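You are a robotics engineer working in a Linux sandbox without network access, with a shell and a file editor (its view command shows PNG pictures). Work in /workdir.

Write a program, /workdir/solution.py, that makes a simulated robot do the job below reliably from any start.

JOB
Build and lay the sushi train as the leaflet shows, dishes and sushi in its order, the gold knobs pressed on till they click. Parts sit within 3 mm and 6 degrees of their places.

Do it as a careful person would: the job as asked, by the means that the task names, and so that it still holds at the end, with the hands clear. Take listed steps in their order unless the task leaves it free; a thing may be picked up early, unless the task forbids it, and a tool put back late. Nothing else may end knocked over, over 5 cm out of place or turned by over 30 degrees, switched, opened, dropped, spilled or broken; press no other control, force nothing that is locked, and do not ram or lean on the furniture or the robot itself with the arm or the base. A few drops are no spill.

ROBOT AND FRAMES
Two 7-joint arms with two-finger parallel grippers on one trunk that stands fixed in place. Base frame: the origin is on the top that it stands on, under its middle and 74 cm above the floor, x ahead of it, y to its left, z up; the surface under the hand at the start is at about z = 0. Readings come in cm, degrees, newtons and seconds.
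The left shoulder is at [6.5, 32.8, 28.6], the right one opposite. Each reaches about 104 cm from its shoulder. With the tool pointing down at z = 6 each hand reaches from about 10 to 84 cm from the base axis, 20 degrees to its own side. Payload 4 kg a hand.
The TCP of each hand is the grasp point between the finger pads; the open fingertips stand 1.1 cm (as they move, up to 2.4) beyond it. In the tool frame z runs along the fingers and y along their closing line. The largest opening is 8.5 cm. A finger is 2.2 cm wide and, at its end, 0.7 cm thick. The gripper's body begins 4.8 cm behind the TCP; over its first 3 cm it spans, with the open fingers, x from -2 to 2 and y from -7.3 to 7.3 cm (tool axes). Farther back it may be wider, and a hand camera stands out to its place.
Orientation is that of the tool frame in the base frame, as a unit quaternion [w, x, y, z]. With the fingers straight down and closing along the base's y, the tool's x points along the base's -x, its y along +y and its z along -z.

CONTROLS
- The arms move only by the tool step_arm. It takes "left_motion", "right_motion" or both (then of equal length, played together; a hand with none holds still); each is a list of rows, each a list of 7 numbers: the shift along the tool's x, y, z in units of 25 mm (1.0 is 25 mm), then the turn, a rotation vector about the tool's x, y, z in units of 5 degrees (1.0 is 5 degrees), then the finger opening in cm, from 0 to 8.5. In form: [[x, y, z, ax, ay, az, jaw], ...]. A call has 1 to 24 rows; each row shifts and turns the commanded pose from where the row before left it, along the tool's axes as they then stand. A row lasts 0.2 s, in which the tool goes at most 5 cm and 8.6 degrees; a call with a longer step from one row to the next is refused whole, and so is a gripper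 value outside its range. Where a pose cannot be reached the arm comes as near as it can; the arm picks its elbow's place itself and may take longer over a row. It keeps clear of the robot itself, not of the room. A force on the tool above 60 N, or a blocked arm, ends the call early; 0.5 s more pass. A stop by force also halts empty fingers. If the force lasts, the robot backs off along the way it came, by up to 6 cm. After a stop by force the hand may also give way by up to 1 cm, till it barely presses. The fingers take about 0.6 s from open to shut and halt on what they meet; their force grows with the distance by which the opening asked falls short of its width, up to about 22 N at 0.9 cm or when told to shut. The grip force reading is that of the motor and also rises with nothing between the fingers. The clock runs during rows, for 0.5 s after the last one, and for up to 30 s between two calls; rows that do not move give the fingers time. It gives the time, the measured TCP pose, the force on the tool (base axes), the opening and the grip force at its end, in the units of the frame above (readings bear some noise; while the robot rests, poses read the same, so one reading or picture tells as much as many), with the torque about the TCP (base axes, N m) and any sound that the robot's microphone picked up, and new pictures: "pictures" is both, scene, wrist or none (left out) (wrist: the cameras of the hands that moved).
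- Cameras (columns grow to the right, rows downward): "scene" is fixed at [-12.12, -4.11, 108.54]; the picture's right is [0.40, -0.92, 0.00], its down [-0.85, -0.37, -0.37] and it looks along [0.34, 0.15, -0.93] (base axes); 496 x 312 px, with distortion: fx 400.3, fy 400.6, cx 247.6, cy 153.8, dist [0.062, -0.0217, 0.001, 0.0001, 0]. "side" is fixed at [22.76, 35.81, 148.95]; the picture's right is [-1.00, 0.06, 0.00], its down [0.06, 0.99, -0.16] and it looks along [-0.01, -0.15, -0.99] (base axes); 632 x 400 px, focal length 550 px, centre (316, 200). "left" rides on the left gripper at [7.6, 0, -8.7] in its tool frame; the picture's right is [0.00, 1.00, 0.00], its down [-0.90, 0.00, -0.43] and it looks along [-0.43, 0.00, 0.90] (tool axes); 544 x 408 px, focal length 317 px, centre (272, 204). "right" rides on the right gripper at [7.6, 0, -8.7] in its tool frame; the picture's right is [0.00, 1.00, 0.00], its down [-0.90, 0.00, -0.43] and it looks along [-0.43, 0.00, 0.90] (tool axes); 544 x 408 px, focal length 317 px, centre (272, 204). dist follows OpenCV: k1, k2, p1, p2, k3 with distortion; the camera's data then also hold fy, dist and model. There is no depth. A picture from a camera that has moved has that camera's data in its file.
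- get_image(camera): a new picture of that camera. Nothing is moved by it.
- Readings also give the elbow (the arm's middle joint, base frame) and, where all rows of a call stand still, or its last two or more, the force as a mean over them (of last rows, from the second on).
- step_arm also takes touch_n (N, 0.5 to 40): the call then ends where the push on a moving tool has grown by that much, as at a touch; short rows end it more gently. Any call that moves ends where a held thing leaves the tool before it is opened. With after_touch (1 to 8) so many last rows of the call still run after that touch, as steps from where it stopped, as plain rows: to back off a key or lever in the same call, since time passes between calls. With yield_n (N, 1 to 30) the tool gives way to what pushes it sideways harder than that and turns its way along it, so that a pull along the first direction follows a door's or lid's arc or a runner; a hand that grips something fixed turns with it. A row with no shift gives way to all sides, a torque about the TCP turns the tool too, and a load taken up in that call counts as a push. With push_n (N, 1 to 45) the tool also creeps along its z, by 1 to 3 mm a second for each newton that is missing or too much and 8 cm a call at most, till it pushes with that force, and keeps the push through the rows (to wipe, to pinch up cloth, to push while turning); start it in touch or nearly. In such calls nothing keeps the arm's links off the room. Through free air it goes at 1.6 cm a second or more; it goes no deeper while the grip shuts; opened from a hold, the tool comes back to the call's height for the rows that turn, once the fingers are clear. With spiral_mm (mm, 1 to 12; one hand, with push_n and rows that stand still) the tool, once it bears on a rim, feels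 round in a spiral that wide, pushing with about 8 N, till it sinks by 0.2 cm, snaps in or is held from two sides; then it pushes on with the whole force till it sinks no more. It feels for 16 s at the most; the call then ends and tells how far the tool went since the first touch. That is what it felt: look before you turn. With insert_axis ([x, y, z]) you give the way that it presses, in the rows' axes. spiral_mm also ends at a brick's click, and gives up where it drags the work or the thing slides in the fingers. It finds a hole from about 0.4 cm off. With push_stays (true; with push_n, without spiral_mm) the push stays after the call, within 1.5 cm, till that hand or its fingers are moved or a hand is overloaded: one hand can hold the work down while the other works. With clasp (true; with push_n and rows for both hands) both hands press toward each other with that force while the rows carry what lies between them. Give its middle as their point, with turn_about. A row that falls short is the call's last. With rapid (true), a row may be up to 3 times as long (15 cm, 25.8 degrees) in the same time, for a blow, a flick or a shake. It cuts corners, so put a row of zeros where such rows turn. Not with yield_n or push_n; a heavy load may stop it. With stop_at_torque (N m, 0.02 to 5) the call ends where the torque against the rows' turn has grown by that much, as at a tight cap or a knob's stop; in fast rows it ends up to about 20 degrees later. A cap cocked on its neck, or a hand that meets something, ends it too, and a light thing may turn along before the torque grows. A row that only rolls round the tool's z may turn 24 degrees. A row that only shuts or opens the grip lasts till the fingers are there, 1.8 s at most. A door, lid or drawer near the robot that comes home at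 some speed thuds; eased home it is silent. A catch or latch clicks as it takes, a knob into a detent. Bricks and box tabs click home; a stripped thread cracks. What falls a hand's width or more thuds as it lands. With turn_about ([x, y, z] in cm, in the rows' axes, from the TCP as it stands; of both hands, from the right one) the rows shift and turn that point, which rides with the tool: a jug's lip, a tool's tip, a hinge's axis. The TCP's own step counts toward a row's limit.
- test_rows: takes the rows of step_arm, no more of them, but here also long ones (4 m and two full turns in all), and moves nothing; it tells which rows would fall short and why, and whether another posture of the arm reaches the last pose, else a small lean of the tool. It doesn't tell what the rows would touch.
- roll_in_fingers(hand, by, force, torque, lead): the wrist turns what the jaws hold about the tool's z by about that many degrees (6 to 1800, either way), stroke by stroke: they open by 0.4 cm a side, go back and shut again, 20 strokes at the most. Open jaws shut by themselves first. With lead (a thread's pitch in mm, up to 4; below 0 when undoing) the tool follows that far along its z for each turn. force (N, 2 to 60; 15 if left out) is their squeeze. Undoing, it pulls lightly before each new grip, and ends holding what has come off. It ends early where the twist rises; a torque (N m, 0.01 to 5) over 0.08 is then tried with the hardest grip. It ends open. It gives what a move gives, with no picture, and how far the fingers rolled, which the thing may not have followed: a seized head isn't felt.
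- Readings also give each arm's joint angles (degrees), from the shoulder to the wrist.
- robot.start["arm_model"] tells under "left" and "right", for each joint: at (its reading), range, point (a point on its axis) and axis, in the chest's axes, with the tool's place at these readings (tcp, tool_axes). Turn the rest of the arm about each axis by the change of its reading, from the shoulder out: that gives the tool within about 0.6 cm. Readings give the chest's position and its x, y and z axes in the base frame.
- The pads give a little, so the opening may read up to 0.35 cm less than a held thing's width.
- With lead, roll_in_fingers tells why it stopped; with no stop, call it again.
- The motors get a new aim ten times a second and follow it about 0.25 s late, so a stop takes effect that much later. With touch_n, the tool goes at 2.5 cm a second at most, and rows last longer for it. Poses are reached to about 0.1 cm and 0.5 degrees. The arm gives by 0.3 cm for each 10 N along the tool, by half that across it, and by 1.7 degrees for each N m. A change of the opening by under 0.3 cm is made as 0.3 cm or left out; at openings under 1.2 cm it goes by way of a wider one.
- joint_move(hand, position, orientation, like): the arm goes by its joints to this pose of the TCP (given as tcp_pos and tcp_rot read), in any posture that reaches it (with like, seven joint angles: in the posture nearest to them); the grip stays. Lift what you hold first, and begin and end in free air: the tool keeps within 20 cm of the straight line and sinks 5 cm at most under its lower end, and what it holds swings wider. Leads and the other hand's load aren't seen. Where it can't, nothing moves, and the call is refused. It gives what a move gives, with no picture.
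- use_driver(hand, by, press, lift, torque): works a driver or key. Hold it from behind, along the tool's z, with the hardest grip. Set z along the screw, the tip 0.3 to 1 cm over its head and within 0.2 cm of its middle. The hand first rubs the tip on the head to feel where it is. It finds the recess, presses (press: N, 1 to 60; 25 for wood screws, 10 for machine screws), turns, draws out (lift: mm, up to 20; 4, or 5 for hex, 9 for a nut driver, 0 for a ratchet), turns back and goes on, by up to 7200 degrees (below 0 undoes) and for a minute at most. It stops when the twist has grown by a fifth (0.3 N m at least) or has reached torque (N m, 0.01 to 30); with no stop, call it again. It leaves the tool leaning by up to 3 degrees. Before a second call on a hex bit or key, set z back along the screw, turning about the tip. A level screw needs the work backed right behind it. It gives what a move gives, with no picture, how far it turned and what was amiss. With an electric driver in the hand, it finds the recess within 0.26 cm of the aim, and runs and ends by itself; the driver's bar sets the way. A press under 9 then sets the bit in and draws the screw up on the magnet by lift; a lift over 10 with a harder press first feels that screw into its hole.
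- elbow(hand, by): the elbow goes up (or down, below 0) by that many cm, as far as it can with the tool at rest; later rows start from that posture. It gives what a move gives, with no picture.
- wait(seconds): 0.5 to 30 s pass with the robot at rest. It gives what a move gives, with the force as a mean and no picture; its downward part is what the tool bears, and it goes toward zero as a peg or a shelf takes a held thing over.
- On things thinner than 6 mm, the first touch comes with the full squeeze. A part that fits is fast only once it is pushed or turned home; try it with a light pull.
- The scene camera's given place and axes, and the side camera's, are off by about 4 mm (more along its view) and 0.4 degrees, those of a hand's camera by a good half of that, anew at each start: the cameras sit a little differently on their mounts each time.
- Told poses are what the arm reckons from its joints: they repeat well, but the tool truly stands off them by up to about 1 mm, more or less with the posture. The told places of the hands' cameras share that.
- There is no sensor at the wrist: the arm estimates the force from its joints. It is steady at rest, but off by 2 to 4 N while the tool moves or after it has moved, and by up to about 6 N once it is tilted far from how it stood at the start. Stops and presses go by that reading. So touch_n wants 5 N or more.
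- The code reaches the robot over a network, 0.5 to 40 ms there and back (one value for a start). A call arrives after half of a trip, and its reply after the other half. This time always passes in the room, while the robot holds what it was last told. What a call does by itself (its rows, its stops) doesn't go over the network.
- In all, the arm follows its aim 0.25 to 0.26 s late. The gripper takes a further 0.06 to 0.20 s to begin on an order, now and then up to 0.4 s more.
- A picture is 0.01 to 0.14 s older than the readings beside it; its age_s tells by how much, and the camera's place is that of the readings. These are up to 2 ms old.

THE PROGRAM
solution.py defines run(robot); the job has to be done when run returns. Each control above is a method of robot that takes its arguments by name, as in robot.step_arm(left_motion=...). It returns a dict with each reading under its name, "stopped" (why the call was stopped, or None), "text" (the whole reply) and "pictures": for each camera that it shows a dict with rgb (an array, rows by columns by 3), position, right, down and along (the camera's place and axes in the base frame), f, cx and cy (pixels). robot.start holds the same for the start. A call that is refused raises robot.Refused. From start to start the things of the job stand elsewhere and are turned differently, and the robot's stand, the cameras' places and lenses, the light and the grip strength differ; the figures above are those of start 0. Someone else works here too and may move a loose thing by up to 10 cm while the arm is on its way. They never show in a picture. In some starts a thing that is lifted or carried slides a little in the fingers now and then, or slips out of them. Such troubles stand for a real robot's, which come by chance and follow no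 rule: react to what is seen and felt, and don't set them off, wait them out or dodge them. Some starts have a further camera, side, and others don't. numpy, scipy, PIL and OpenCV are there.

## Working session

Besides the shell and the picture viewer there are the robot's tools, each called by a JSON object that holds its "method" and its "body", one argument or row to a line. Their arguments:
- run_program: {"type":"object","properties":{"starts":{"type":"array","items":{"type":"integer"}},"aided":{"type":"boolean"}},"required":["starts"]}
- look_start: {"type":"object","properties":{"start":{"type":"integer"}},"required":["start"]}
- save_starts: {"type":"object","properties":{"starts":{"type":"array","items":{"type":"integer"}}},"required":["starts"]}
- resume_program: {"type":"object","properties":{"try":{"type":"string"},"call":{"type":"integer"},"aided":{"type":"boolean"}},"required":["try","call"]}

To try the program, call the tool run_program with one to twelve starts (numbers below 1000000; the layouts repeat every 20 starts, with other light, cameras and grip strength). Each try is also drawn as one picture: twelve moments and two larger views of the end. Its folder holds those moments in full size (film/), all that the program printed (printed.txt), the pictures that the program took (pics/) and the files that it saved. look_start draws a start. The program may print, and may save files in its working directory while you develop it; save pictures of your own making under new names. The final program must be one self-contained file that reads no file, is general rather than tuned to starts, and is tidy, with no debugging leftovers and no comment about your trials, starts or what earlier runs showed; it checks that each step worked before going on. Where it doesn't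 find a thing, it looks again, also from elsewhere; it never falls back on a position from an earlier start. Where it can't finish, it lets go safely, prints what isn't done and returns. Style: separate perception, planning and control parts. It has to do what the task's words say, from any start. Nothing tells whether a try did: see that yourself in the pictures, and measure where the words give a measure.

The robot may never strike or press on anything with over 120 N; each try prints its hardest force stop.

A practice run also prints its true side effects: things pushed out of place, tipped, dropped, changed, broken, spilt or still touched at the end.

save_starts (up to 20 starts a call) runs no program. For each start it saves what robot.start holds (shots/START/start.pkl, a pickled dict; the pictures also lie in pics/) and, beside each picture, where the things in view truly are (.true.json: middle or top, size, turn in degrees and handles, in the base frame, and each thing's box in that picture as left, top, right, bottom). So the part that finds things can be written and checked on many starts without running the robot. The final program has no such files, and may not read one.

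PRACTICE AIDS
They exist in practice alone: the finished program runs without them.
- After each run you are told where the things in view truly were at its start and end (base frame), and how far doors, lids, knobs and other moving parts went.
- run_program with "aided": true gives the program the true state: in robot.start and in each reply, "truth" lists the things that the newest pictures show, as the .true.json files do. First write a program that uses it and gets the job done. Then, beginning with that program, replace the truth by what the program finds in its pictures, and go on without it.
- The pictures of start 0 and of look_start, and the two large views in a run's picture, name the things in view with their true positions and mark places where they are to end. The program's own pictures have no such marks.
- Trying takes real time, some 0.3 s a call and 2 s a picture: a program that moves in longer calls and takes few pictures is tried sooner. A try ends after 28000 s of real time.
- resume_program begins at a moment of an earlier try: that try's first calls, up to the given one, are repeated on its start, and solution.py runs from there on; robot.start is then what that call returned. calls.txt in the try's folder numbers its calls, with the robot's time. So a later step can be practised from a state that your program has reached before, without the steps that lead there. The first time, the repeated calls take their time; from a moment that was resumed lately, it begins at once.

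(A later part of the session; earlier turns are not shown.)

```bash
cd /workdir && cat src/10_geometry.py src/20_robot_model.py src/30_site_model.py src/35_part_model.py
```

```text
# ======================================================================================
# Geometry
# ======================================================================================

EX, EY, EZ = np.eye(3)


def unit(vector):
    vector = np.asarray(vector, float)
    return vector / np.maximum(np.linalg.norm(vector, axis=-1, keepdims=True), 1e-12)


def shift(x=0.0, y=0.0, z=0.0):
    """Pose(s) of a pure translation."""
    x, y, z = np.broadcast_arrays(x, y, z)
    pose = np.zeros(x.shape + (4, 4)) + np.eye(4)
    pose[..., :3, 3] = np.stack([x, y, z], -1)
    return pose


def spin(vector):
    """Pose(s) of a pure rotation by a rotation vector."""
    vector = np.asarray(vector, float)
    pose = np.zeros(vector.shape[:-1] + (4, 4)) + np.eye(4)
    matrices = Rotation.from_rotvec(np.radians(vector.reshape(-1, 3))).as_matrix()
    pose[..., :3, :3] = matrices.reshape(vector.shape[:-1] + (3, 3))
    return pose


def turn(axis, angle):
    """Pose(s) of a rotation about the x, y or z axis."""
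    angle = np.radians(angle)
    i, j = {'x': (1, 2), 'y': (2, 0), 'z': (0, 1)}[axis]
    pose = np.zeros(np.shape(angle) + (4, 4)) + np.eye(4)
    pose[..., i, i] = pose[..., j, j] = np.cos(angle)
    pose[..., j, i], pose[..., i, j] = np.sin(angle), -np.sin(angle)
    return pose


def inverse(pose):
    return np.linalg.inv(pose)


def origin(pose):
    return pose[..., :3, 3]


def moved_to(pose, point):
    pose = pose.copy()
    pose[..., :3, 3] = point
    return pose


def raised(pose, height):
    return shift(z=height) @ pose


def apply(pose, points):
    """Points (n x 3, or a single one) carried by the pose(s)."""
    points = np.asarray(points, float)
    if points.ndim == 1:
        return pose[..., :3, :3] @ points + origin(pose)
    return points @ np.swapaxes(pose[..., :3, :3], -1, -2) + origin(pose)[..., None, :]


def rotation_between(start, end):
    """Rotation vector, in the axes of start, that turns start into end."""
    return np.degrees(Rotation.from_matrix(start[:3, :3].T @ end[:3, :3]).as_rotvec())


def distance(first, second):
    return np.linalg.norm(origin(first) - origin(second), axis=-1)


def tilt_of(pose):
    return np.degrees(np.arccos(np.clip(pose[..., 2, 2], -1, 1)))


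def heading_of(vector):
    return np.degrees(np.arctan2(vector[..., 1], vector[..., 0]))


def wrap(angle, period=360.0):
    return (angle + period / 2) % period - period / 2


def circle(radius, height, count=32, centre=(0.0, 0.0)):
    angles = np.arange(count) * 2 * np.pi / count
    return np.stack([centre[0] + radius * np.cos(angles), centre[1] + radius * np.sin(angles),
                     np.full(count, float(height))], 1)


Solid = namedtuple('Solid', 'pose half radius')
Solid.__doc__ = """A box with these half sizes, grown by a radius in its x-y plane."""


def box(pose, half_x, half_y, half_z):
    return Solid(pose, np.array([half_x, half_y, half_z], float), 0.0)


def cylinder(x, y, radius, bottom, top, half_y=0.0):
    """An upright cylinder, or with half_y an oval prism."""
    return Solid(shift(x, y, (bottom + top) / 2), np.array([0, half_y, (top - bottom) / 2]), radius)


def placed(pose, solids):
    return [solid._replace(pose=pose @ solid.pose) for solid in solids]


def solid_corners(solid):
    """Points whose convex hull is the solid."""
    corners = np.unique(np.array(list(product((-1, 1), repeat=3))) * solid.half, axis=0)
    if solid.radius:
        corners = (corners[:, None] + circle(solid.radius, 0, 24)).reshape(-1, 3)
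    return apply(solid.pose, corners)


def ray_entries(solid, eye, rays):
    """At which multiple of each ray from the eye the solid begins; infinite where the ray misses it."""
    normals = np.vstack([circle(1, 0, 24 if solid.radius else 4), EZ, -EZ])
    offsets = np.abs(normals) @ solid.half + solid.radius * (normals[:, 2] == 0)
    normals = normals @ solid.pose[:3, :3].T
    slopes = np.tensordot(normals.astype(np.float32), rays, (1, -1)) + 1e-9
    ranges = (offsets - normals @ (eye - origin(solid.pose))).astype(np.float32)[:, None, None] / slopes
    entries, exits = np.where(slopes < 0, ranges, 0).max(0), np.where(slopes > 0, ranges, np.inf).min(0)
    return np.where(entries < exits, entries, np.inf)


def solid_distance(solid, points):
    """Signed distance of points from the solid."""
    local = np.abs((points - origin(solid.pose)) @ solid.pose[:3, :3]) - solid.half
    x, y, z = local[..., 0], local[..., 1], local[..., 2]
    side = np.hypot(np.maximum(x, 0), np.maximum(y, 0)) + np.minimum(np.maximum(x, y), 0) - solid.radius
    return np.hypot(np.maximum(side, 0), np.maximum(z, 0)) + np.minimum(np.maximum(side, z), 0)


def clearance(solids, centres, radii=0.0, horizon=6.0):
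    """Least gap, up to the horizon, between the solids and each set of spheres (... x n x 3)."""
    gap = np.full(centres.shape[:-2], horizon)
    flat = centres.reshape(-1, 3)
    low, high = flat.min(0), flat.max(0)
    reach = np.max(radii) + horizon
    for solid in solids:
        extent = np.abs(solid.pose[:3, :3]) @ (solid.half + [solid.radius, solid.radius, 0]) + reach
        if (origin(solid.pose) - extent < high).all() and (origin(solid.pose) + extent > low).all():
            gap = np.minimum(gap, (solid_distance(solid, centres) - radii).min(-1))
    return gap
# ======================================================================================
# Models: the robot
# ======================================================================================

HANDS = ('left', 'right')
SIDE = {'left': 1, 'right': -1}
UPPER_ARM, FOREARM, WRIST_TO_TCP, LIMB_RADIUS = 42.08, 31.43, 30.95, 5.0
JOINT_LOW = np.array([-170, -120, -170, 12, -168, -112, -167])
JOINT_HIGH = np.array([170, 120, 170, 142.5, 168, 112, 167])
DOWN = turn('y', 180)
OPEN = 8.5
PAD_HALF_WIDTH, PAD_LENGTH, PAD_THICKNESS, PAD_CORNER = 1.09, 3.73, 0.65, 0.48
CAMERA_MOUNT = shift(7.56, 0, -8.65) @ turn('y', -25.5) @ turn('z', 90)
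TRUNK = [cylinder(0, 0, 6.0, 0, 11), box(shift(-2.5, 0, 10), 10.5, 3.4, 2.5),
         box(shift(-13, 0, 60) @ turn('y', -15), 3.5, 3.5, 52)]
MOUNTS = [cylinder(6, 33, 6.0, 0, 33), cylinder(6, -33, 6.0, 0, 33)]


def other(hand):
    return HANDS[1 - HANDS.index(hand)]


def shoulder(hand):
    return np.array([6.0, 33.0 * SIDE[hand], 28.59])


def fingertip(opening):
    """How far the fingertips stand beyond the TCP."""
    return np.sqrt(5.75 ** 2 - (opening / 2 - 0.55) ** 2) - 3.3


@lru_cache(maxsize=None)
def finger_spheres(opening):
    """Rows of x, y, z and radius that cover the fingers and their links, in the tool frame."""
    tip, inner = fingertip(opening), opening / 2
    rows = [(x, inner + y, tip, 0.0) for x in (-1.1, 0, 1.1) for y in (0, 0.7)]
    rows += [(x, inner + 0.35, tip - z, 0.36) for x in (-0.75, 0, 0.75) for z in (0.37, 1.0, 1.7, 2.4, 3.2)]
    rows += [(0, inner + 0.7, tip - z, 0.65) for z in (1.7, 2.6, 3.5)]
    rows += [(x, inner + y, tip - z, 0.8) for x in (-1.15, 0, 1.15) for y, z in ((0.8, 4.45), (2.5, 5.1))]
    knuckle = np.array([5.5 + 0.085 * opening, -6.35 - 0.28 * opening])
    rows += [(x, y, z, 1.1) for x in (-0.9, 0.9) for y, z in (knuckle, (knuckle + [inner + 2.5, tip - 5.1]) / 2)]
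    rows += [(x, (inner + 2.6) / 2, (tip - 12.2) / 2, 0.7) for x in (-1.3, 0, 1.3)]
    rows = np.array(rows)
    return np.vstack([rows, rows * [1, -1, 1, 1]])


def finger_solids(opening):
    """Boxes round the pads and the links behind them, as far as the hand's camera sees those."""
    tip, inner = fingertip(opening), opening / 2
    return [box(shift(0, s * (inner + y), tip - z), *half) for s in (-1, 1) for y, z, half in (
        (0.35, 1.87, (1.1, 0.36, 1.87)), (0.9, 2.6, (0.75, 0.4, 1.5)), (2.0, 5.3, (1.9, 2.3, 1.6)))]


HAND_BODY = np.array(
    [(x, y, -8.3, 2.0) for x in (-1.3, 1.3) for y in (-2.3, 0, 2.3)]
    + [(0, 0, -11.5, 4.0)] + [(0, 0, z, 4.7) for z in (-16, -20, -24, -28, -31)]
    + [(8.1 + x, y, -9.8 + x * 0.48, 1.55) for x in (-0.9, 0.9) for y in (-1, 1)]
    + [(5.8, 0, -12.2, 1.6)] + [(6, y, -18, 2.6) for y in (-2.3, 0, 2.3)])


def hand_spheres(opening):
    return np.vstack([finger_spheres(round(float(opening), 1)), HAND_BODY])


def forward_kinematics(hand, joints):
    """Elbow, wrist and tool pose for joint angles (... x 7)."""
    q = np.moveaxis(np.asarray(joints, float), -1, 0)
    s = SIDE[hand]
    elbow = shift(*shoulder(hand)) @ turn('z', -s * q[0]) @ turn('y', q[1]) @ shift(z=UPPER_ARM)
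    wrist = elbow @ turn('z', s * q[2]) @ turn('y', q[3]) @ shift(z=FOREARM)
    tool = wrist @ turn('z', s * q[4]) @ turn('y', q[5]) @ turn('z', s * q[6] + 180) @ shift(z=WRIST_TO_TCP)
    return origin(elbow), origin(wrist), tool


def zyz_angles(rotation, sign):
    middle = sign * np.arccos(np.clip(rotation[..., 2, 2], -1, 1))
    first = np.arctan2(sign * rotation[..., 1, 2], sign * rotation[..., 0, 2])
    last = np.arctan2(sign * rotation[..., 2, 1], -sign * rotation[..., 2, 0])
    return np.degrees([first, middle, last])


def inverse_kinematics(hand, tool, swivel):
    """Joint angles for tool pose(s), the elbow swung from its highest place by swivel; NaN if out of reach."""
    s = SIDE[hand]
    span = apply(tool, [0, 0, -WRIST_TO_TCP]) - shoulder(hand)
    length = np.linalg.norm(span, axis=-1, keepdims=True)
    cosine = (length[..., 0] ** 2 - UPPER_ARM ** 2 - FOREARM ** 2) / (2 * UPPER_ARM * FOREARM)
    bend = np.degrees(np.arccos(np.clip(cosine, -0.999, 0.999)))
    line = span / length
    up = unit(EZ - line[..., 2:] * line)
    along = np.clip((length ** 2 + UPPER_ARM ** 2 - FOREARM ** 2) / (2 * length), -UPPER_ARM + 1, UPPER_ARM - 1e-3)
    angle = np.radians(swivel + 0.01)[..., None]
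    elbow = along * line + np.sqrt(UPPER_ARM ** 2 - along ** 2) * (
        np.cos(angle) * up + np.sin(angle) * np.cross(line, up))
    z_axis = unit(elbow)
    y_axis = unit(np.cross(z_axis, span - elbow))
    upper = np.stack([np.cross(y_axis, z_axis), y_axis, z_axis], -1)
    a = zyz_angles(upper, np.where(upper[..., 2, 0] <= 0, 1, -1))
    lower = upper @ turn('y', bend)[..., :3, :3]
    b = zyz_angles(np.swapaxes(lower, -1, -2) @ (tool @ turn('z', 180))[..., :3, :3], 1)
    joints = np.stack(np.broadcast_arrays(-s * a[0], a[1], s * a[2], bend, s * b[0], b[1], s * b[2]), -1)
    joints[((joints < JOINT_LOW) | (joints > JOINT_HIGH)).any(-1)] = np.nan
    return joints


def limb_centres(hand, elbow, wrist):
    """Centres of spheres that cover the upper arm and the forearm."""
    steps = np.array([0.25, 0.45, 0.65, 0.85, 1.0])[:, None]
    elbow, wrist = elbow[..., None, :], wrist[..., None, :]
    return np.concatenate([shoulder(hand) + steps * (elbow - shoulder(hand)),
                           elbow + steps[:-1] * (wrist - elbow)], -2)


def folding_gap(hand, elbow, tool):
    """The gap between a hand and its own upper arm and mount."""
    spheres = hand_spheres(OPEN)
    spheres = spheres[spheres[:, 3] > 1]
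    centres, upper = apply(tool, spheres[:, :3]), (elbow - shoulder(hand))[..., None, :]
    offsets = centres - shoulder(hand)
    along = np.clip((offsets * upper).sum(-1, keepdims=True) / UPPER_ARM ** 2, 0, 1)
    gaps = np.linalg.norm(offsets - along * upper, axis=-1) - LIMB_RADIUS - spheres[:, 3]
    return np.minimum(gaps.min(-1), clearance(MOUNTS, centres, spheres[:, 3], 8.0))


def rod(start, end, radius):
    """A cylinder that holds the capsule between two points."""
    axis = unit(end - start)
    across = unit(np.cross(axis, EX if abs(axis[0]) < 0.9 else EY))
    pose = shift(*(start + end) / 2)
    pose[:3, :3] = np.stack([across, np.cross(axis, across), axis], 1)
    return Solid(pose, np.array([0, 0, np.linalg.norm(end - start) / 2 + radius]), radius)


def arm_solids(hand, joints):
    """Solids round an arm and its hand, the upper arm first."""
    elbow, wrist, tool = forward_kinematics(hand, joints)
    return [rod(shoulder(hand), elbow, 5.5), rod(elbow, wrist, 5.5), rod(wrist, apply(tool, [0, 0, -12]), 5.0),
            box(tool @ shift(0, 0, -4), 2.2, 7.3, 6.5), box(tool @ shift(6, 0, -14), 4.6, 4.5, 6.5)]
# ======================================================================================
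# Models: the work place (in the frame of the green board) and the belt base (in its own)
# ======================================================================================

BOARD_HALF, BOARD_TOP = np.array([15.0, 39.0]), 1.7
SEARCH_HALF = np.array([29.0, 52.0])
BASE_RADIUS, BASE_HALF_LENGTH = 7.4, 7.5
DECK_TOP, BELT_TOP, SEAT_TOP, SOCKET_TOP = 5.7, 6.22, 6.5, 7.5
BELT_RADIUS, POST_Y = 5.2, 7.8
HOLDERS = ((3.0, 28.3), (3.0, 34.5))
PEGS = ((-3.6, 28.3), (-3.6, 34.5), (10.5, 19.8), (10.5, 35.3))
SEATS = ((0.0, 12.7), (-5.2, 6.0), (-5.2, 0.0), (-5.2, -6.0), (0.0, -12.7))
LEAFLET_SIZE, LEAFLET_SLOPE = (29.7, 42.0), 60.0

TABLE = box(shift(0, 0, -5), 100, 150, 5)
BOARD = box(shift(0, 0, BOARD_TOP / 2), *BOARD_HALF, BOARD_TOP / 2)
LABEL = box(shift(-13.5, 31, BOARD_TOP), 1.3, 6.1, 0.01)
WALLS = [box(shift(0, -79, 50), 100, 10, 100), box(shift(52, 0, 50), 10, 150, 100),
         box(shift(38.2, 0, 111.5), 30, 150, 50)]
BOARD_FITTINGS = ([cylinder(x, y, 1.05, BOARD_TOP, 3.6) for x, y in HOLDERS]
                  + [cylinder(x, y, 0.45, BOARD_TOP, 3.1) for x, y in PEGS]
                  + [box(shift(0, y, 2.7), 2.5, 0.55, 1) for y in (-15.5, 15.5)]
                  + [box(shift(x, 0, 2.7), 0.55, 2.5, 1) for x in (-8, 8)])
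BASE_SOLIDS = ([cylinder(0, 0, BASE_RADIUS, BOARD_TOP, DECK_TOP, BASE_HALF_LENGTH)]
               + [box(shift(x, 0, 5.95), 1.65, 11.5, 0.28) for x in (-BELT_RADIUS, BELT_RADIUS)]
               + [box(shift(0, y, 5.95), 4.5, 2.0, 0.28) for y in (-12.4, 12.4)]
               + [cylinder(0, y, 1.0, DECK_TOP, SOCKET_TOP) for y in (-POST_Y, POST_Y)]
               + [cylinder(x, y, 1.6, BELT_TOP, SEAT_TOP) for x, y in SEATS]
               + [cylinder(0, 0, 1.42, DECK_TOP, 6.1)])


def leaflet_solid(foot):
    """The leaflet and its stand, from the pose of the middle of its lower edge."""
    height, width = LEAFLET_SIZE
    return box(foot @ turn('y', -LEAFLET_SLOPE) @ shift(height / 2, 0, -5), height / 2, width / 2, 5)
# ======================================================================================
# Models: the parts. A part's frame lies at its middle, z up, x along its length.
# ======================================================================================

Skin = namedtuple('Skin', 'points facets surfaces')
Skin.__doc__ = """Points on a part's hull, the outward area vector of each and the number of its surface."""
Grip = namedtuple('Grip', 'frame width azimuths depths')
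Grip.__doc__ = """A point between the pads, the turns about its z at which the pads may close along its y,
and how far it may lie behind the fingertips."""
Kind = namedtuple('Kind', 'name height lofts solids grips squeeze period flips rests marks')
Kind.__doc__ = """squeeze: by how much the jaws are asked to fall short of its width; period: the turn about z
that leaves it the same (0: any); flips: either end may be up; rests: the ways in which it can lie;
marks: the place, paint and size of spots by which it is noticed."""

ROUND = circle(1, 0, 24)[:, :2]
OBLONG = np.array([(1, -0.8), (1, 0.8), (0.9, 1), (-0.9, 1), (-1, 0.8), (-1, -0.8), (-0.9, -1), (0.9, -1)])
ALL_ROUND = tuple(range(0, 360, 15))
EMPHASIS = {'cap': 3, 'ink card': 2, 'black ink card': 1.5}
UPRIGHT, ON_SIDE, ON_END, UPSIDE_DOWN = (0, 0, 0), (90, 0, 0), (0, 90, 0), (180, 0, 0)


def loft(section, rows, place=shift()):
    """Rings of a section, from rows of size (or two half sizes), height and the paint up to that ring."""
    rings = [apply(place, np.c_[section * size, np.full(len(section), height)]) for size, height, _ in rows]
    return tuple((lower, upper, row[2]) for lower, upper, row in zip(rings, rings[1:], rows[1:]))


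def upright_solid(radius, height):
    return [cylinder(0, 0, radius, -height / 2, height / 2)]


def tube_loft(outer, inner, half, paint, bore, place=shift()):
    return loft(ROUND, [(0, -half, None), (inner, -half, bore), (outer, -half, paint), (outer, half, paint),
                        (inner, half, paint), (0, half, bore)], place)


def sign_lofts():
    """Both tubes, and the panel as patches: its edges and on either face the card, the word and the fish."""
    def patch(place, left, right, low, high, paint):
        return (*(apply(place, [(left, 0, z), (right, 0, z)]) for z in (low, high)), paint)
    lofts = [band for x in (-POST_Y, POST_Y) for band in tube_loft(0.8, 0.57, 2.3, 'card table', 'ink card', shift(x))]
    for half_turn in (0, 180):
        face = turn('z', half_turn) @ shift(0, -0.25)
        lofts += [patch(face, -7, 7, low, high, 'card') for low, high in ((-2.3, -1), (1, 2.3))]
        lofts += [patch(face, left, right, -1, 1, paint) for left, right, paint in (
            (-7, -6.1, 'card'), (-6.1, 2.1, 'black ink card'), (2.1, 3.2, 'card'), (3.2, 5.2, 'red'),
            (5.2, 6.35, 'red card'), (6.35, 7, 'card'))]
        lofts.append(patch(turn('x', half_turn + 90) @ shift(0, -2.3), -7, 7, -0.25, 0.25, 'ink card'))
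    return tuple(lofts)


def dish_kind(paint):
    rows = [(0, -0.65, None), (1.08, -0.65, paint), (1.78, -0.05, paint), (1.8, 0.63, paint), (0, 0.63, paint)]
    return Kind('dish', 1.3, loft(ROUND, rows), upright_solid(1.8, 1.3),
                [Grip(shift(z=0.25), 3.57, ALL_ROUND, (0.5, 0.25, 0.9))], 0.6, 0, False, (UPRIGHT, UPSIDE_DOWN),
                [((0, 0, 0), paint, 1.8)])


def nigiri_kind(paint):
    rows = [(0, -0.8, None), ((1.0, 0.56), -0.8, 'rice'), ((1.08, 0.62), 0.32, 'rice'),
            ((1.15, 0.64), 0.32, paint), ((1.15, 0.64), 0.7, paint), ((1.05, 0.55), 0.8, paint), (0, 0.8, paint)]
    return Kind('nigiri', 1.6, loft(OBLONG, rows), [box(shift(), 1.15, 0.65, 0.8)],
                [Grip(shift(z=0.5), 1.26, (0, 180), (0.35, 0.15)), Grip(shift(z=0.5), 2.29, (90, 270), (0.35, 0.15))],
                0.32, 180, False, (UPRIGHT, ON_SIDE, ON_END, UPSIDE_DOWN),
                [((0, 0, 0.5), paint, 0.7), ((0, 0, -0.2), 'rice', 0.8)])


FLASK = Kind('flask', 3.6,
             loft(ROUND, [(0, -1.8, None), (0.93, -1.8, 'soy'), (0.99, -1.55, 'soy'), (0.99, -0.15, 'soy'),
                          (0.6, 0.92, 'soy'), (0.62, 1.8, 'cap'), (0, 1.8, 'cap')]),
             upright_solid(1.0, 3.6), [Grip(shift(z=-0.4), 1.97, ALL_ROUND, (0.6, 0.3))],
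             0.6, 0, False, (UPRIGHT, ON_SIDE, (101, 0, 0)),
             [((0, 0, 1.4), 'cap', 0.7), ((0, 0, -0.5), 'soy', 1.0)])
POST = Kind('post', 10.8,
            loft(ROUND, [(0, -5.4, None), (0.5, -5.4, 'ink'), (0.5, -2.8, 'ink'), (0.5, 5.25, 'wood'),
                         (0.38, 5.4, 'wood'), (0, 5.4, 'wood')]),
            upright_solid(0.5, 10.8), [Grip(shift(z=2.0), 1.0, ALL_ROUND, (1.6, 0.8, 0.3))],
            1.0, 0, False, (UPRIGHT, ON_END), [((0, 0, 5), 'wood', 0.7), ((0, 0, -3.5), 'ink', 0.6)])
SLEEVE = Kind('sleeve', 3.0, tube_loft(0.89, 0.56, 1.5, 'red', 'red ink'), upright_solid(0.9, 3.0),
              [Grip(shift(z=0.7), 1.77, ALL_ROUND, (0.6, 0.3))], 0.6, 0, True, (UPRIGHT, ON_SIDE),
              [((0, 0, 0), 'red', 1.4)])
SIGN = Kind('sign', 4.6, sign_lofts(),
            [box(shift(), 7.0, 0.3, 2.3)] + [cylinder(x, 0, 0.8, -2.3, 2.3) for x in (-POST_Y, POST_Y)],
            [Grip(shift(z=0.7), 0.49, (0, 180), (1.4,))], 0.49, 180, False, (UPRIGHT, ON_SIDE),
            [((POST_Y, 0, 2.3), 'ink', 0.7), ((-4.2, 0, 0), 'red', 1.0)])
KNOB = Kind('knob', 2.2,
            loft(ROUND, [(0, -1.1, None), (0.52, -1.1, 'gold ink'), (0.8, -1.1, 'gold'), (1.0, -0.55, 'gold'),
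                         (1.0, 0.2, 'gold'), (0.85, 0.65, 'gold'), (0.55, 0.98, 'gold'), (0, 1.1, 'gold')]),
            upright_solid(1.0, 2.2), [Grip(shift(z=-0.15), 1.99, ALL_ROUND, (0.6, 0.3))],
            1.0, 0, False, (UPRIGHT, ON_SIDE), [((0, 0, 0), 'gold', 1.4)])
ROLL = Kind('roll', 1.5,
            loft(ROUND, [(0, -0.75, None), (0.87, -0.75, 'nori'), (0.87, 0.73, 'nori'), (0.78, 0.73, 'nori rice'),
                         (0.3, 0.73, 'rice'), (0, 0.73, 'rice cucumber')]),
            upright_solid(0.9, 1.5), [Grip(shift(z=0.4), 1.7, ALL_ROUND, (0.35, 0.15))],
            0.27, 0, False, (UPRIGHT, ON_SIDE, UPSIDE_DOWN), [((0, 0, 0.7), 'rice', 1.0), ((0, 0, 0), 'nori', 0.9)])


def skin_of(kind, surfaces, spacing):
    """Points spread evenly over a part, about that far apart; on a large part they are sparser."""
    bands = []
    for lower, upper, paint in kind.lofts:
        if len(lower) > 2:
            lower, upper = np.vstack([lower, lower[:1]]), np.vstack([upper, upper[:1]])
        facets = np.cross(upper[1:] - lower[:-1], upper[:-1] - lower[1:]) / 2
        bands.append((lower, upper, paint, np.linalg.norm(facets, axis=1)))
    total, pieces = sum(areas.sum() for *_, areas in bands), []
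    for lower, upper, paint, areas in bands:
        number = max(int(areas.sum() / spacing ** 2 * min(1, 80 / total)), 5)
        steps = np.arange(number) + 0.5
        around = np.interp(steps / number * areas.sum(), np.r_[0, areas.cumsum()], np.arange(len(areas) + 1))
        k, part, rise = around.astype(int), (around % 1)[:, None], (steps * 0.618034 % 1)[:, None]
        left, right = (lower[k + n] + rise * (upper[k + n] - lower[k + n]) for n in (0, 1))
        upward = (1 - part) * (upper[k] - lower[k]) + part * (upper[k + 1] - lower[k + 1])
        facets = np.cross(right - left, upward)
        facets *= EMPHASIS.get(paint, 1) * areas.sum() / np.linalg.norm(facets, axis=1).sum()
        pieces.append((left + part * (right - left), facets, np.full(number, surfaces.index(paint))))
    points, facets, numbers = map(np.concatenate, zip(*pieces))
    return Skin(np.float32(points), np.float32(facets), np.int32(numbers))


class Part:
    """One part of the kit and what is known about it."""

    def __init__(self, name, kind, pose=None):
        self.name, self.kind, self.pose = name, kind, pose
        self.inspected = self.done = False
        self.surfaces = sorted({paints for *_, paints in kind.lofts})
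        self.paints = ' '.join(sorted(set(' '.join(self.surfaces).split())))
        self.rough, self.fine = (skin_of(kind, self.surfaces, spacing) for spacing in (0.3, 0.1))
        rings = [ring[::1 + len(ring) // 24] for *rings, _ in kind.lofts for ring in rings]
        rods = [np.linspace(low, high, int(np.linalg.norm(high - low) * 1.5) + 2) for lower, upper, _ in kind.lofts
                for low, high in (lower[:2], *zip(lower[::6], upper[::6])) if np.linalg.norm(high - low) > 2]
        self.hull = np.unique(np.vstack(rings + rods).round(2), axis=0)
        self.radius = np.linalg.norm(self.hull, axis=1).max()

    def solids(self):
        return [] if self.pose is None else placed(self.pose, self.kind.solids)


class Scene:
    """Where things are believed to be."""

    def __init__(self):
        self.board = self.base = self.leaflet = None
        self.parts = []

    def room(self):
        return placed(self.board, WALLS) + [leaflet_solid(self.leaflet)]

    def ground(self):
        return placed(self.board, [TABLE, BOARD])

    def fixtures(self):
        return placed(self.board, BOARD_FITTINGS) + placed(self.base, BASE_SOLIDS)

    def others(self, without=None):
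        return [part for part in self.parts if part is not without and part.pose is not None]

    def things(self, without=None):
        return self.fixtures() + [solid for part in self.others(without) for solid in part.solids()]

    def level(self, points, margin=0.0):
        """The height of what a part would rest on at these points; margin shrinks the board and the base."""
        on_board = (np.abs((points - origin(self.board)) @ self.board[:3, :2]) < BOARD_HALF - margin).all(-1)
        local = np.abs((points - origin(self.base)) @ self.base[:3, :2])
        radius = np.hypot(local[..., 0], np.maximum(local[..., 1] - BASE_HALF_LENGTH, 0))
        return np.select([np.abs(radius - BELT_RADIUS) < 1.6 - margin, radius < BASE_RADIUS - margin, on_board],
                         [BELT_TOP, DECK_TOP, BOARD_TOP], 0.0)

    def near_step(self, part, pose):
        """Whether a part in this pose could be leaning on the edge of something."""
        points = apply(pose, part.hull)
        return np.ptp(self.level((points[:, None] + circle(0.5, 0, 4)).reshape(-1, 3))) > 0
```

```bash
cd /workdir && cat src/60_planning.py
```

```text
# ======================================================================================
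# Planning: postures, routes, viewpoints and grasps
# ======================================================================================

SWIVELS = np.array([0, -15, 15, -30, 30, -48, 48])
HOVER, SPARES, RELEASE = 5.0, (1.6, 0.7), 0.7

Stance = namedtuple('Stance', 'hand tool joints')
Grasp = namedtuple('Grasp', 'part hand hold width opening hover')
Grasp.__doc__ = """hold: the part's pose in the tool frame; hover: the stance from which the hand comes at it."""


def crowding(gap, least, ample):
    """A cost that is zero for an ample gap, rises to one and is infinite below the least."""
    return np.where(gap < least, np.inf, np.clip((ample - gap) / (ample - least), 0, 1) ** 2)


def leaning_cost(tools):
    """A cost that grows with the tool's lean from straight down, and is infinite beyond the most."""
    lean = 180 - tilt_of(tools)
    return np.where(lean < 63, lean / 40 + (lean / 48) ** 3, np.inf)


def cheapest(options, complaint):
    """Of pairs of a cost and a choice, the choice that costs least."""
    options = [option for option in options if np.isfinite(option[0])]
    if not options:
        raise NoWay(complaint)
    return min(options, key=lambda option: option[0])[1]


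def shortest_path(lengths):
    """Nodes of the shortest way from node 0 to node 1, or None."""
    best, before = np.full(len(lengths), np.inf), {}
    best[0], waiting = 0, set(range(len(lengths)))
    while 1 in waiting:
        node = min(waiting, key=lambda k: best[k])
        if np.isinf(best[node]):
            return None
        waiting.remove(node)
        for k in np.flatnonzero(best[node] + lengths[node] < best):
            best[k], before[k] = best[node] + lengths[node, k], node
    path = [1]
    while path[0]:
        path.insert(0, int(before[path[0]]))
    return path


def load_spheres(kind, hold):
    """Spheres, in the tool frame, that cover a held part."""
    rows = []
    for solid in placed(hold, kind.solids):
        half = solid.half + [solid.radius, solid.radius, 0]
        size = max(half.min(), 0.7)
        grids = [np.linspace(-1, 1, 2 * int(h / size) - 1) * (h - size) if h >= 2 * size else [0] for h in half]
        radius = np.linalg.norm(np.where(half >= 2 * size, np.minimum(half, size), half))
        rows += [(*centre, radius) for centre in apply(solid.pose, list(product(*grids)))]
    return np.array(rows)


def gripping(grip, azimuth, pitch, offset, depth):
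    """The tool's pose(s) in the frame of a part that it grips."""
    return (grip.frame @ turn('z', azimuth) @ turn('y', pitch) @ DOWN
            @ shift(offset, 0, depth - fingertip(grip.width)))


def grip_styles(grip, pose, offsets):
    """The ways to use a grip from above, in batches with the plainest first: prices, holds and their styles.

    Holds of one style are alike when it comes to setting the part down.
    """
    rows = np.array(list(product(grip.azimuths, range(-180, 180, 10), offsets, grip.depths)))
    tools = gripping(grip, *rows.T)
    roll, ranks = np.abs(pose @ tools)[:, 2, 1], np.arange(len(rows)) % len(grip.depths)
    prices = leaning_cost(pose @ tools) + 8 * roll ** 2 + 4.8 * rows[:, 2] ** 2 + 0.8 * ranks
    order = [k for k in np.argsort(prices.round(3), kind='stable') if np.isfinite(prices[k]) and roll[k] < 0.3]
    batches = [order[k:k + 24] for k in range(0, len(order), 24)]
    if tilt_of(pose) < 1:
        rows[:, 0] = grip.azimuths[0]
    return [(prices[batch], inverse(tools[batch]), rows[batch]) for batch in batches]


def end_grips(kind):
    """Grips across a part's height, for one that lies on its side."""
    if kind is SIGN:
        return [Grip(shift(x) @ turn('x', 90), kind.height, (0, 180), (0.4, 0.1)) for x in (-POST_Y, POST_Y)]
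    return [Grip(turn('x', 90), kind.height, (0, 180), (0.35, 0.15))] if kind.height < 6 else []


def fittings(kind, goal):
    """Placements into a goal pose. A placement gives, for a hold, tool poses and what each of them costs."""
    poses = goal @ turn('z', np.arange(0, 360, kind.period or 15))
    return lambda hold: (poses @ inverse(hold), np.zeros(len(poses)))


class Planner:
    """Finds collision-free ways for either arm in the scene as it is believed to be."""

    def __init__(self, scene, arms, other_joints):
        """other_joints tells, for a hand, how its arm stands while the other one works."""
        self.scene, self.arms, self.other_joints = scene, arms, other_joints

    def surroundings(self, hand):
        joints = self.other_joints(other(hand))
        return self.scene.room() + TRUNK + ([] if joints is None else arm_solids(other(hand), joints))

    def limb_gap(self, hand, joints):
        elbow, wrist, tool = forward_kinematics(hand, joints)
        gap = clearance(self.surroundings(hand) + [TABLE], limb_centres(hand, elbow, wrist), LIMB_RADIUS)
        return np.minimum(gap, folding_gap(hand, elbow, tool) - 1)

    def postures(self, hand, tools):
        """Joint angles (n x k x 7) and a cost (n) for n straight moves through k tool poses each."""
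        joints = inverse_kinematics(hand, tools[:, None], SWIVELS[:, None])
        valid = (np.ptp(joints, axis=2) < 45).all(-1)
        for barred in self.arms.refused[hand]:
            valid &= np.abs(joints[:, :, 0] - barred).max(-1) > 10
        cost = np.full(valid.shape, np.inf)
        if valid.any():
            spare = np.minimum(joints[valid] - JOINT_LOW, JOINT_HIGH - joints[valid]).min((1, 2))
            cost[valid] = 2 * crowding(self.limb_gap(hand, joints[valid]).min(1), 1.0, 5) + crowding(spare, 0, 12)
        cost += (SWIVELS / 50) ** 2
        return joints[np.arange(len(tools)), cost.argmin(1)], cost.min(1)

    def hand_cost(self, hand, tools, opening, things, least=0.15, ample=1.0):
        """Cost of the hand's nearness to anything at each tool pose."""
        spheres = hand_spheres(opening)
        centres, radii = apply(tools, spheres[:, :3]), spheres[:, 3]
        body = np.where(spheres[:, 2] < -4, 0.35, 0.0)
        return (crowding(clearance(things, centres, radii + body, ample), least, ample)
                + crowding(clearance(self.surroundings(hand), centres, radii + 3 * body, 2.0), 0.3, 2.0)
                + crowding(clearance(self.scene.ground(), centres, radii + body, 0.4), 0.08, 0.2))

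    def effort(self, hand, joints):
        return np.abs(joints - self.arms.joints(hand)).max(-1) / 180

    def stance(self, hand, tools):
        """The easiest stance at one of some tool poses."""
        joints, cost = self.postures(hand, tools[:, None])
        return cheapest([(c, Stance(hand, tool, q[0])) for c, tool, q in zip(cost, tools, joints)],
                        f'no posture for the {hand} arm')

    def parking(self, hand):
        places = self.scene.board @ shift(np.array([-3, 1, -7]), 47 * SIDE[hand], 22)
        return self.stance(hand, places @ turn('z', 180) @ DOWN)

    def swing_gap(self, hand, start, end, spheres, solids):
        """Least gap at each sample of a move that is straight in the joints."""
        steps = np.linspace(0, 1, 3 + int(np.abs(end - start)[:6].max() / 1.2 + abs(end - start)[6] / 6))
        joints = start + steps[:, None] * (end - start)
        centres = apply(forward_kinematics(hand, joints)[2], spheres[:, :3])
        return np.minimum(clearance(solids, centres, spheres[:, 3], 2.0), self.limb_gap(hand, joints))

    def route(self, goal, spheres):
        """Stances to swing through, so that the spheres on the tool and the arm stay clear."""
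        hand = goal.hand
        solids = self.scene.things() + self.scene.ground() + self.surroundings(hand)
        nodes, verdicts = [Stance(hand, self.arms.tool(hand), self.arms.joints(hand)), goal], {}
        ends = [self.swing_gap(hand, end.joints, end.joints, spheres, solids)[0] for end in nodes]

        def clear(i, j):
            if (i, j) not in verdicts:
                least = min([1.5] + [ends[k] - 0.15 for k in (i, j) if k < 2])
                gaps = self.swing_gap(hand, nodes[i].joints, nodes[j].joints, spheres, solids)
                verdicts[i, j] = verdicts[j, i] = gaps.min() >= least and np.median(gaps) >= min(least + 0.7, 1.5)
            return verdicts[i, j]

        if clear(0, 1):
            return [goal]
        for scatter in (0, 12, 25):
            nodes += self.waypoints(*nodes[:2], scatter, spheres, solids)
            joints = np.array([node.joints for node in nodes])
            places = np.array([origin(node.tool) for node in nodes])
            lengths = (np.abs(joints[:, None] - joints).max(-1) + 25 + places[:, 2] / 2
                       + np.linalg.norm(places[:, None] - places, axis=-1))
            for edge in verdicts:
                lengths[edge] += 0 if verdicts[edge] else np.inf
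            for _ in range(150):
                path = shortest_path(lengths)
                if not path:
                    break
                blocked = next((edge for edge in zip(path, path[1:]) if not clear(*edge)), None)
                if blocked is None:
                    return [nodes[k] for k in path[1:]]
                lengths[blocked] = lengths[blocked[::-1]] = np.inf
        self.arms.refused[hand].append(goal.joints)
        raise Setback(f'no clear route for the {hand} hand')

    def waypoints(self, start, goal, scatter, spheres, solids):
        """Free stances above both ends of a move and between them or, with scatter, anywhere round its way."""
        hand, tools = goal.hand, []
        if scatter:
            shares = np.clip(RANDOM.uniform(-0.3, 1.3, (400, 1)), 0, 1)
            joints = start.joints + shares * (goal.joints - start.joints) + RANDOM.normal(0, scatter, (400, 7))
            joints = joints[((joints > JOINT_LOW + 3) & (joints < JOINT_HIGH - 3)).all(1)]
        else:
            middle = (origin(start.tool) + origin(goal.tool)) / 2
            for end in (start.tool, goal.tool):
                level = turn('z', heading_of(end[:3, 1]) - 90) @ DOWN
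                tools += [moved_to(end, [*end[:2, 3], z]) for z in (17, 21.5, 26, 30) if z > end[2, 3] + 1]
                tools += [raised(end, 4), raised(end, -5), raised(end, -11)]
                for x, y in (middle[:2], end[:2, 3] - [7, 0], (self.scene.board[0, 3] - 10, middle[1]),
                             (self.scene.board[0, 3] - 12, end[1, 3])):
                    tools += [moved_to(level, [x, y, height]) for height in (15, 20, 24, 28)]
            joints, cost = self.postures(hand, np.array(tools)[:, None])
            joints = joints[np.isfinite(cost), 0]
        tools = forward_kinematics(hand, joints)[2]
        gaps = np.minimum(clearance(solids, apply(tools, spheres[:, :3]), spheres[:, 3], 2.0), self.limb_gap(hand, joints))
        fit = (gaps > 1.7) & (tools[:, 2, 2] < -0.45) & (tools[:, 2, 3] < 34)
        for barred in self.arms.refused[hand]:
            fit &= np.abs(joints - barred).max(-1) > 10
        return [Stance(hand, tool, q) for tool, q in zip(tools[fit][:45], joints[fit])]

    def viewpoint(self, target, reach, hands=HANDS, best_slant=20, headings=range(0, 360, 20), apart=(), part=None):
        """A stance from which a hand's camera sees the target, from a direction unlike those in apart."""
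        heading, slant, stretch = np.array(list(product(headings, (-15, 0, 10, 20, 30, 42, 55), (1, 1.2, 1.45)))).T
        tools = turn('z', heading) @ turn('y', 25.5 - slant) @ DOWN
        cameras = tools @ CAMERA_MOUNT
        sight = unit(cameras[:, :3, 2] - 0.05 * cameras[:, :3, 1])
        tools = moved_to(tools, target - (reach * stretch)[:, None] * sight - origin(cameras))
        rays = target - sight[:, None] * np.linspace(2.2, 15, 20)[:, None]
        common = 3 * (stretch - 1) + 4 * np.clip(1.2 - clearance(self.scene.things(part), rays, 0, 1.2), 0, 1.5)
        common += ((slant - best_slant) / 22) ** 2
        for direction in apart:
            common += 16 * np.clip(sight @ unit(direction) - 0.75, 0, 1)
        options = []
        for hand in hands:
            joints, cost = self.postures(hand, tools[:, None])
            fit = np.isfinite(cost)
            if fit.any():
                cost = (cost + common + self.effort(hand, joints[:, 0]))[fit] + self.hand_cost(
                    hand, tools[fit], self.arms.jaw[hand], self.scene.things(), 1.5, 3.0)
                cost += self.crossing(hand, target)
                options.append((cost.min(), Stance(hand, tools[fit][cost.argmin()], joints[fit][cost.argmin(), 0])))
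        return cheapest(options, 'no place to look from')

    def crossing(self, hand, point):
        """Cost of reaching over to the other hand's side."""
        return 0.04 * max(0, -SIDE[hand] * (point[1] - self.scene.board[1, 3]))

    def descents(self, hand, tools, width, spare, rise, things, own=()):
        """Cost and hover joints of coming straight down to each tool pose with the jaws round a part."""
        joints, cost = self.postures(hand, np.stack([raised(tools, rise), tools], 1))
        for height, opening, solids in ((0, width, things), (0, width + spare, things),
                                        (rise / 3, width + spare, things), (rise, width + spare, [*things, *own])):
            fit = np.isfinite(cost)
            if fit.any():
                cost[fit] += self.hand_cost(hand, raised(tools[fit], height), opening, solids)
        return cost, joints[:, 0]

    def deliveries(self, part, hand, hold, width, placements, rise):
        """Tool poses that set a held part down, their costs and the joints that hover above them."""
        tools, costs = placements(hold)
        costs = costs + leaning_cost(tools)
        fit = np.isfinite(costs)
        if not fit.any():
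            return tools[:0], costs[:0], []
        cost, joints = self.descents(hand, tools[fit], width, RELEASE, rise, self.scene.things(part))
        return tools[fit], cost + costs[fit], joints

    def delivery(self, grasp, placements, rise):
        """The stance from which a held part is lowered by rise into the best of some placements."""
        tools, costs, joints = self.deliveries(grasp.part, grasp.hand, grasp.hold, grasp.width, placements, rise)
        return cheapest([(cost + self.effort(grasp.hand, q), Stance(grasp.hand, raised(tool, rise), q))
                         for tool, cost, q in zip(tools, costs, joints)], f'no way to set the {grasp.part.name} down')

    def grasp(self, part, grips, placements=None, rise=HOVER, offsets=(0, -0.5, 0.5)):
        """The best grasp of a part that also suits one of the placements; offsets: from the middle of the pads."""
        things, options = self.scene.things(part), [(np.inf, None)]
        poses = [part.pose] + [part.pose @ turn('x', 180)] * bool(part.kind.flips and tilt_of(part.pose) > 45)

        @lru_cache(maxsize=None)
        def onward_cost(hand, number, *style):
            hold = inverse(gripping(grips[number], *style))
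            return min(self.deliveries(part, hand, hold, grips[number].width, placements, rise)[1], default=np.inf)

        batches = [(*batch, number, pose) for number, grip in enumerate(grips) for pose in poses
                   for batch in grip_styles(grip, pose, offsets)]
        for (prices, holds, styles, number, pose), hand, spare in product(
                sorted(batches, key=lambda batch: batch[0][0]), HANDS, SPARES):
            width, prices = grips[number].width, prices + self.crossing(hand, origin(pose)) + 0.7 * (spare < 1)
            if prices[0] >= options[-1][0]:
                continue
            tools = pose @ inverse(holds)
            costs, joints = self.descents(hand, tools, width, spare, HOVER, things, part.solids())
            costs = np.nan_to_num(costs + prices + self.effort(hand, joints), nan=np.inf, posinf=np.inf)
            for k in np.argsort(costs):
                if costs[k] < options[-1][0] and placements:
                    costs[k] += onward_cost(hand, number, *styles[k])
                if costs[k] < options[-1][0]:
                    hover = Stance(hand, raised(tools[k], HOVER), joints[k])
                    options.append((costs[k], Grasp(part, hand, holds[k], width, width + spare, hover)))
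        return cheapest(options, f'no way to grasp the {part.name}')

    def free_spots(self, part, near, count=4):
        """Points on the board with the most room round them, and a cost for each."""
        grid = np.array([(x, s * y, BOARD_TOP) for x in range(-11, 12, 2) for y in range(19, 36, 2) for s in (-1, 1)])
        points = apply(self.scene.board, grid)
        room = clearance(self.scene.things(part), points[:, None] + EZ / 2, 0.0, 9.0)
        costs = (9 - room) / 3 + np.linalg.norm(points - near, axis=1) / 25
        costs += np.clip(part.radius + 2 - (BOARD_HALF - np.abs(grid[:, :2])).min(1), 0, 9) / 6
        spots = []
        for k in np.argsort(costs):
            if len(spots) < count and all(np.linalg.norm(points[k] - point) > 6.5 for point, _ in spots):
                spots.append((points[k], costs[k] / 2))
        return spots

    def restings(self, part, near, up=EZ):
        """Placements on a free spot of the board, with about this direction of the part upward."""
        things, spots = self.scene.things(part), self.free_spots(part, near)
        heading, lean = np.array(list(product(range(0, 360, 30), range(-60, 61, 10)))).T
        turns = turn('z', heading) @ turn('y', lean) @ DOWN
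        foot = part.hull[part.hull[:, 2] < part.hull[:, 2].min() + 0.02]
        slack = 0.6 * np.degrees(np.arctan2(foot[:, 1].max(), part.kind.height / 2)) if up[2] > 0.9 else 15

        def placements(hold):
            misses = np.degrees(np.arccos(np.clip((turns @ hold)[:, 2, :3] @ up, -1, 1))) / slack
            poses = np.concatenate([moved_to(turns[misses < 1] @ hold, point) for point, _ in spots])
            costs = np.concatenate([2 * misses[misses < 1] ** 2 + cost for _, cost in spots])
            if len(poses):
                poses = raised(poses, BOARD_TOP - apply(poses, part.hull)[..., 2].min(1))
                points = apply(poses, part.hull[::4])
                costs += crowding(clearance(things, points, 0.0, 3.0), 1.2, 3.0)
                costs[(self.scene.level(points, 1.5) != BOARD_TOP).any(1)] = np.inf
            return poses @ inverse(hold), costs

        return placements

    def righting(self, part):
        """A grasp and placements that stand a part upright on the board or, failing that, bring it into the open."""
        near, up = origin(part.pose), part.pose[2, :3]
        choices = [(part.kind.grips, EZ)]
        if tilt_of(part.pose) > 150 and part.kind.name != 'dish':
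            choices += [(part.kind.grips, EY), (part.kind.grips, EX)]
        if tilt_of(part.pose) > 45:
            choices += [(part.kind.grips, up), (end_grips(part.kind), up)]
        for offsets, (grips, way) in product(((0, -0.5, 0.5), (-0.85, 0.85)), choices):
            placements = self.restings(part, near, way)
            try:
                return self.grasp(part, grips, placements, offsets=offsets), placements
            except NoWay:
                continue
        raise NoWay(f'no way to grasp the {part.name}')

    def handover(self, grasp):
        """A stance that offers the sign, held by a tube's ends, and the other hand's hold of its panel there."""
        giver, taker, grip = grasp.hand, other(grasp.hand), SIGN.grips[0]
        points = [point for point, _ in self.free_spots(grasp.part, origin(self.arms.tool(giver)))]
        poses = np.array([shift(*point[:2], z) @ turn('z', heading) @ turn('x', roll) for point in points
                          for z in (9, 14) for heading in range(0, 360, 15) for roll in (-45, 45)])
        poses = poses[(poses[:, 1, 2] * SIDE[taker] > 0.5) & ((poses @ inverse(grasp.hold))[:, 2, 2] < -0.5)]
        things, giving = self.scene.things(), poses @ inverse(grasp.hold)
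        joints, common = self.postures(giver, np.stack([giving, giving @ shift(z=-HOVER)], 1))
        common += (self.hand_cost(giver, giving, grasp.opening, things, 1.0, 3.0) + poses[:, 2, 3] / 10
                   + crowding(clearance(things, apply(poses, grasp.part.hull[::4])), 1.5, 3.0))
        options = []
        for azimuth in grip.azimuths:
            hold = inverse(gripping(grip, azimuth, 0, 0, grip.depths[0]))
            taking = poses @ inverse(hold)
            costs = (common + self.postures(taker, np.stack([taking @ shift(z=-HOVER), taking], 1))[1]
                     + self.hand_cost(taker, taking, 3.0, things, 1.0, 3.0))
            options += [(cost, (Stance(giver, tool, q[0]), hold)) for cost, tool, q in zip(costs, giving, joints)]
        return cheapest(options, 'no place to hand the sign over')
```

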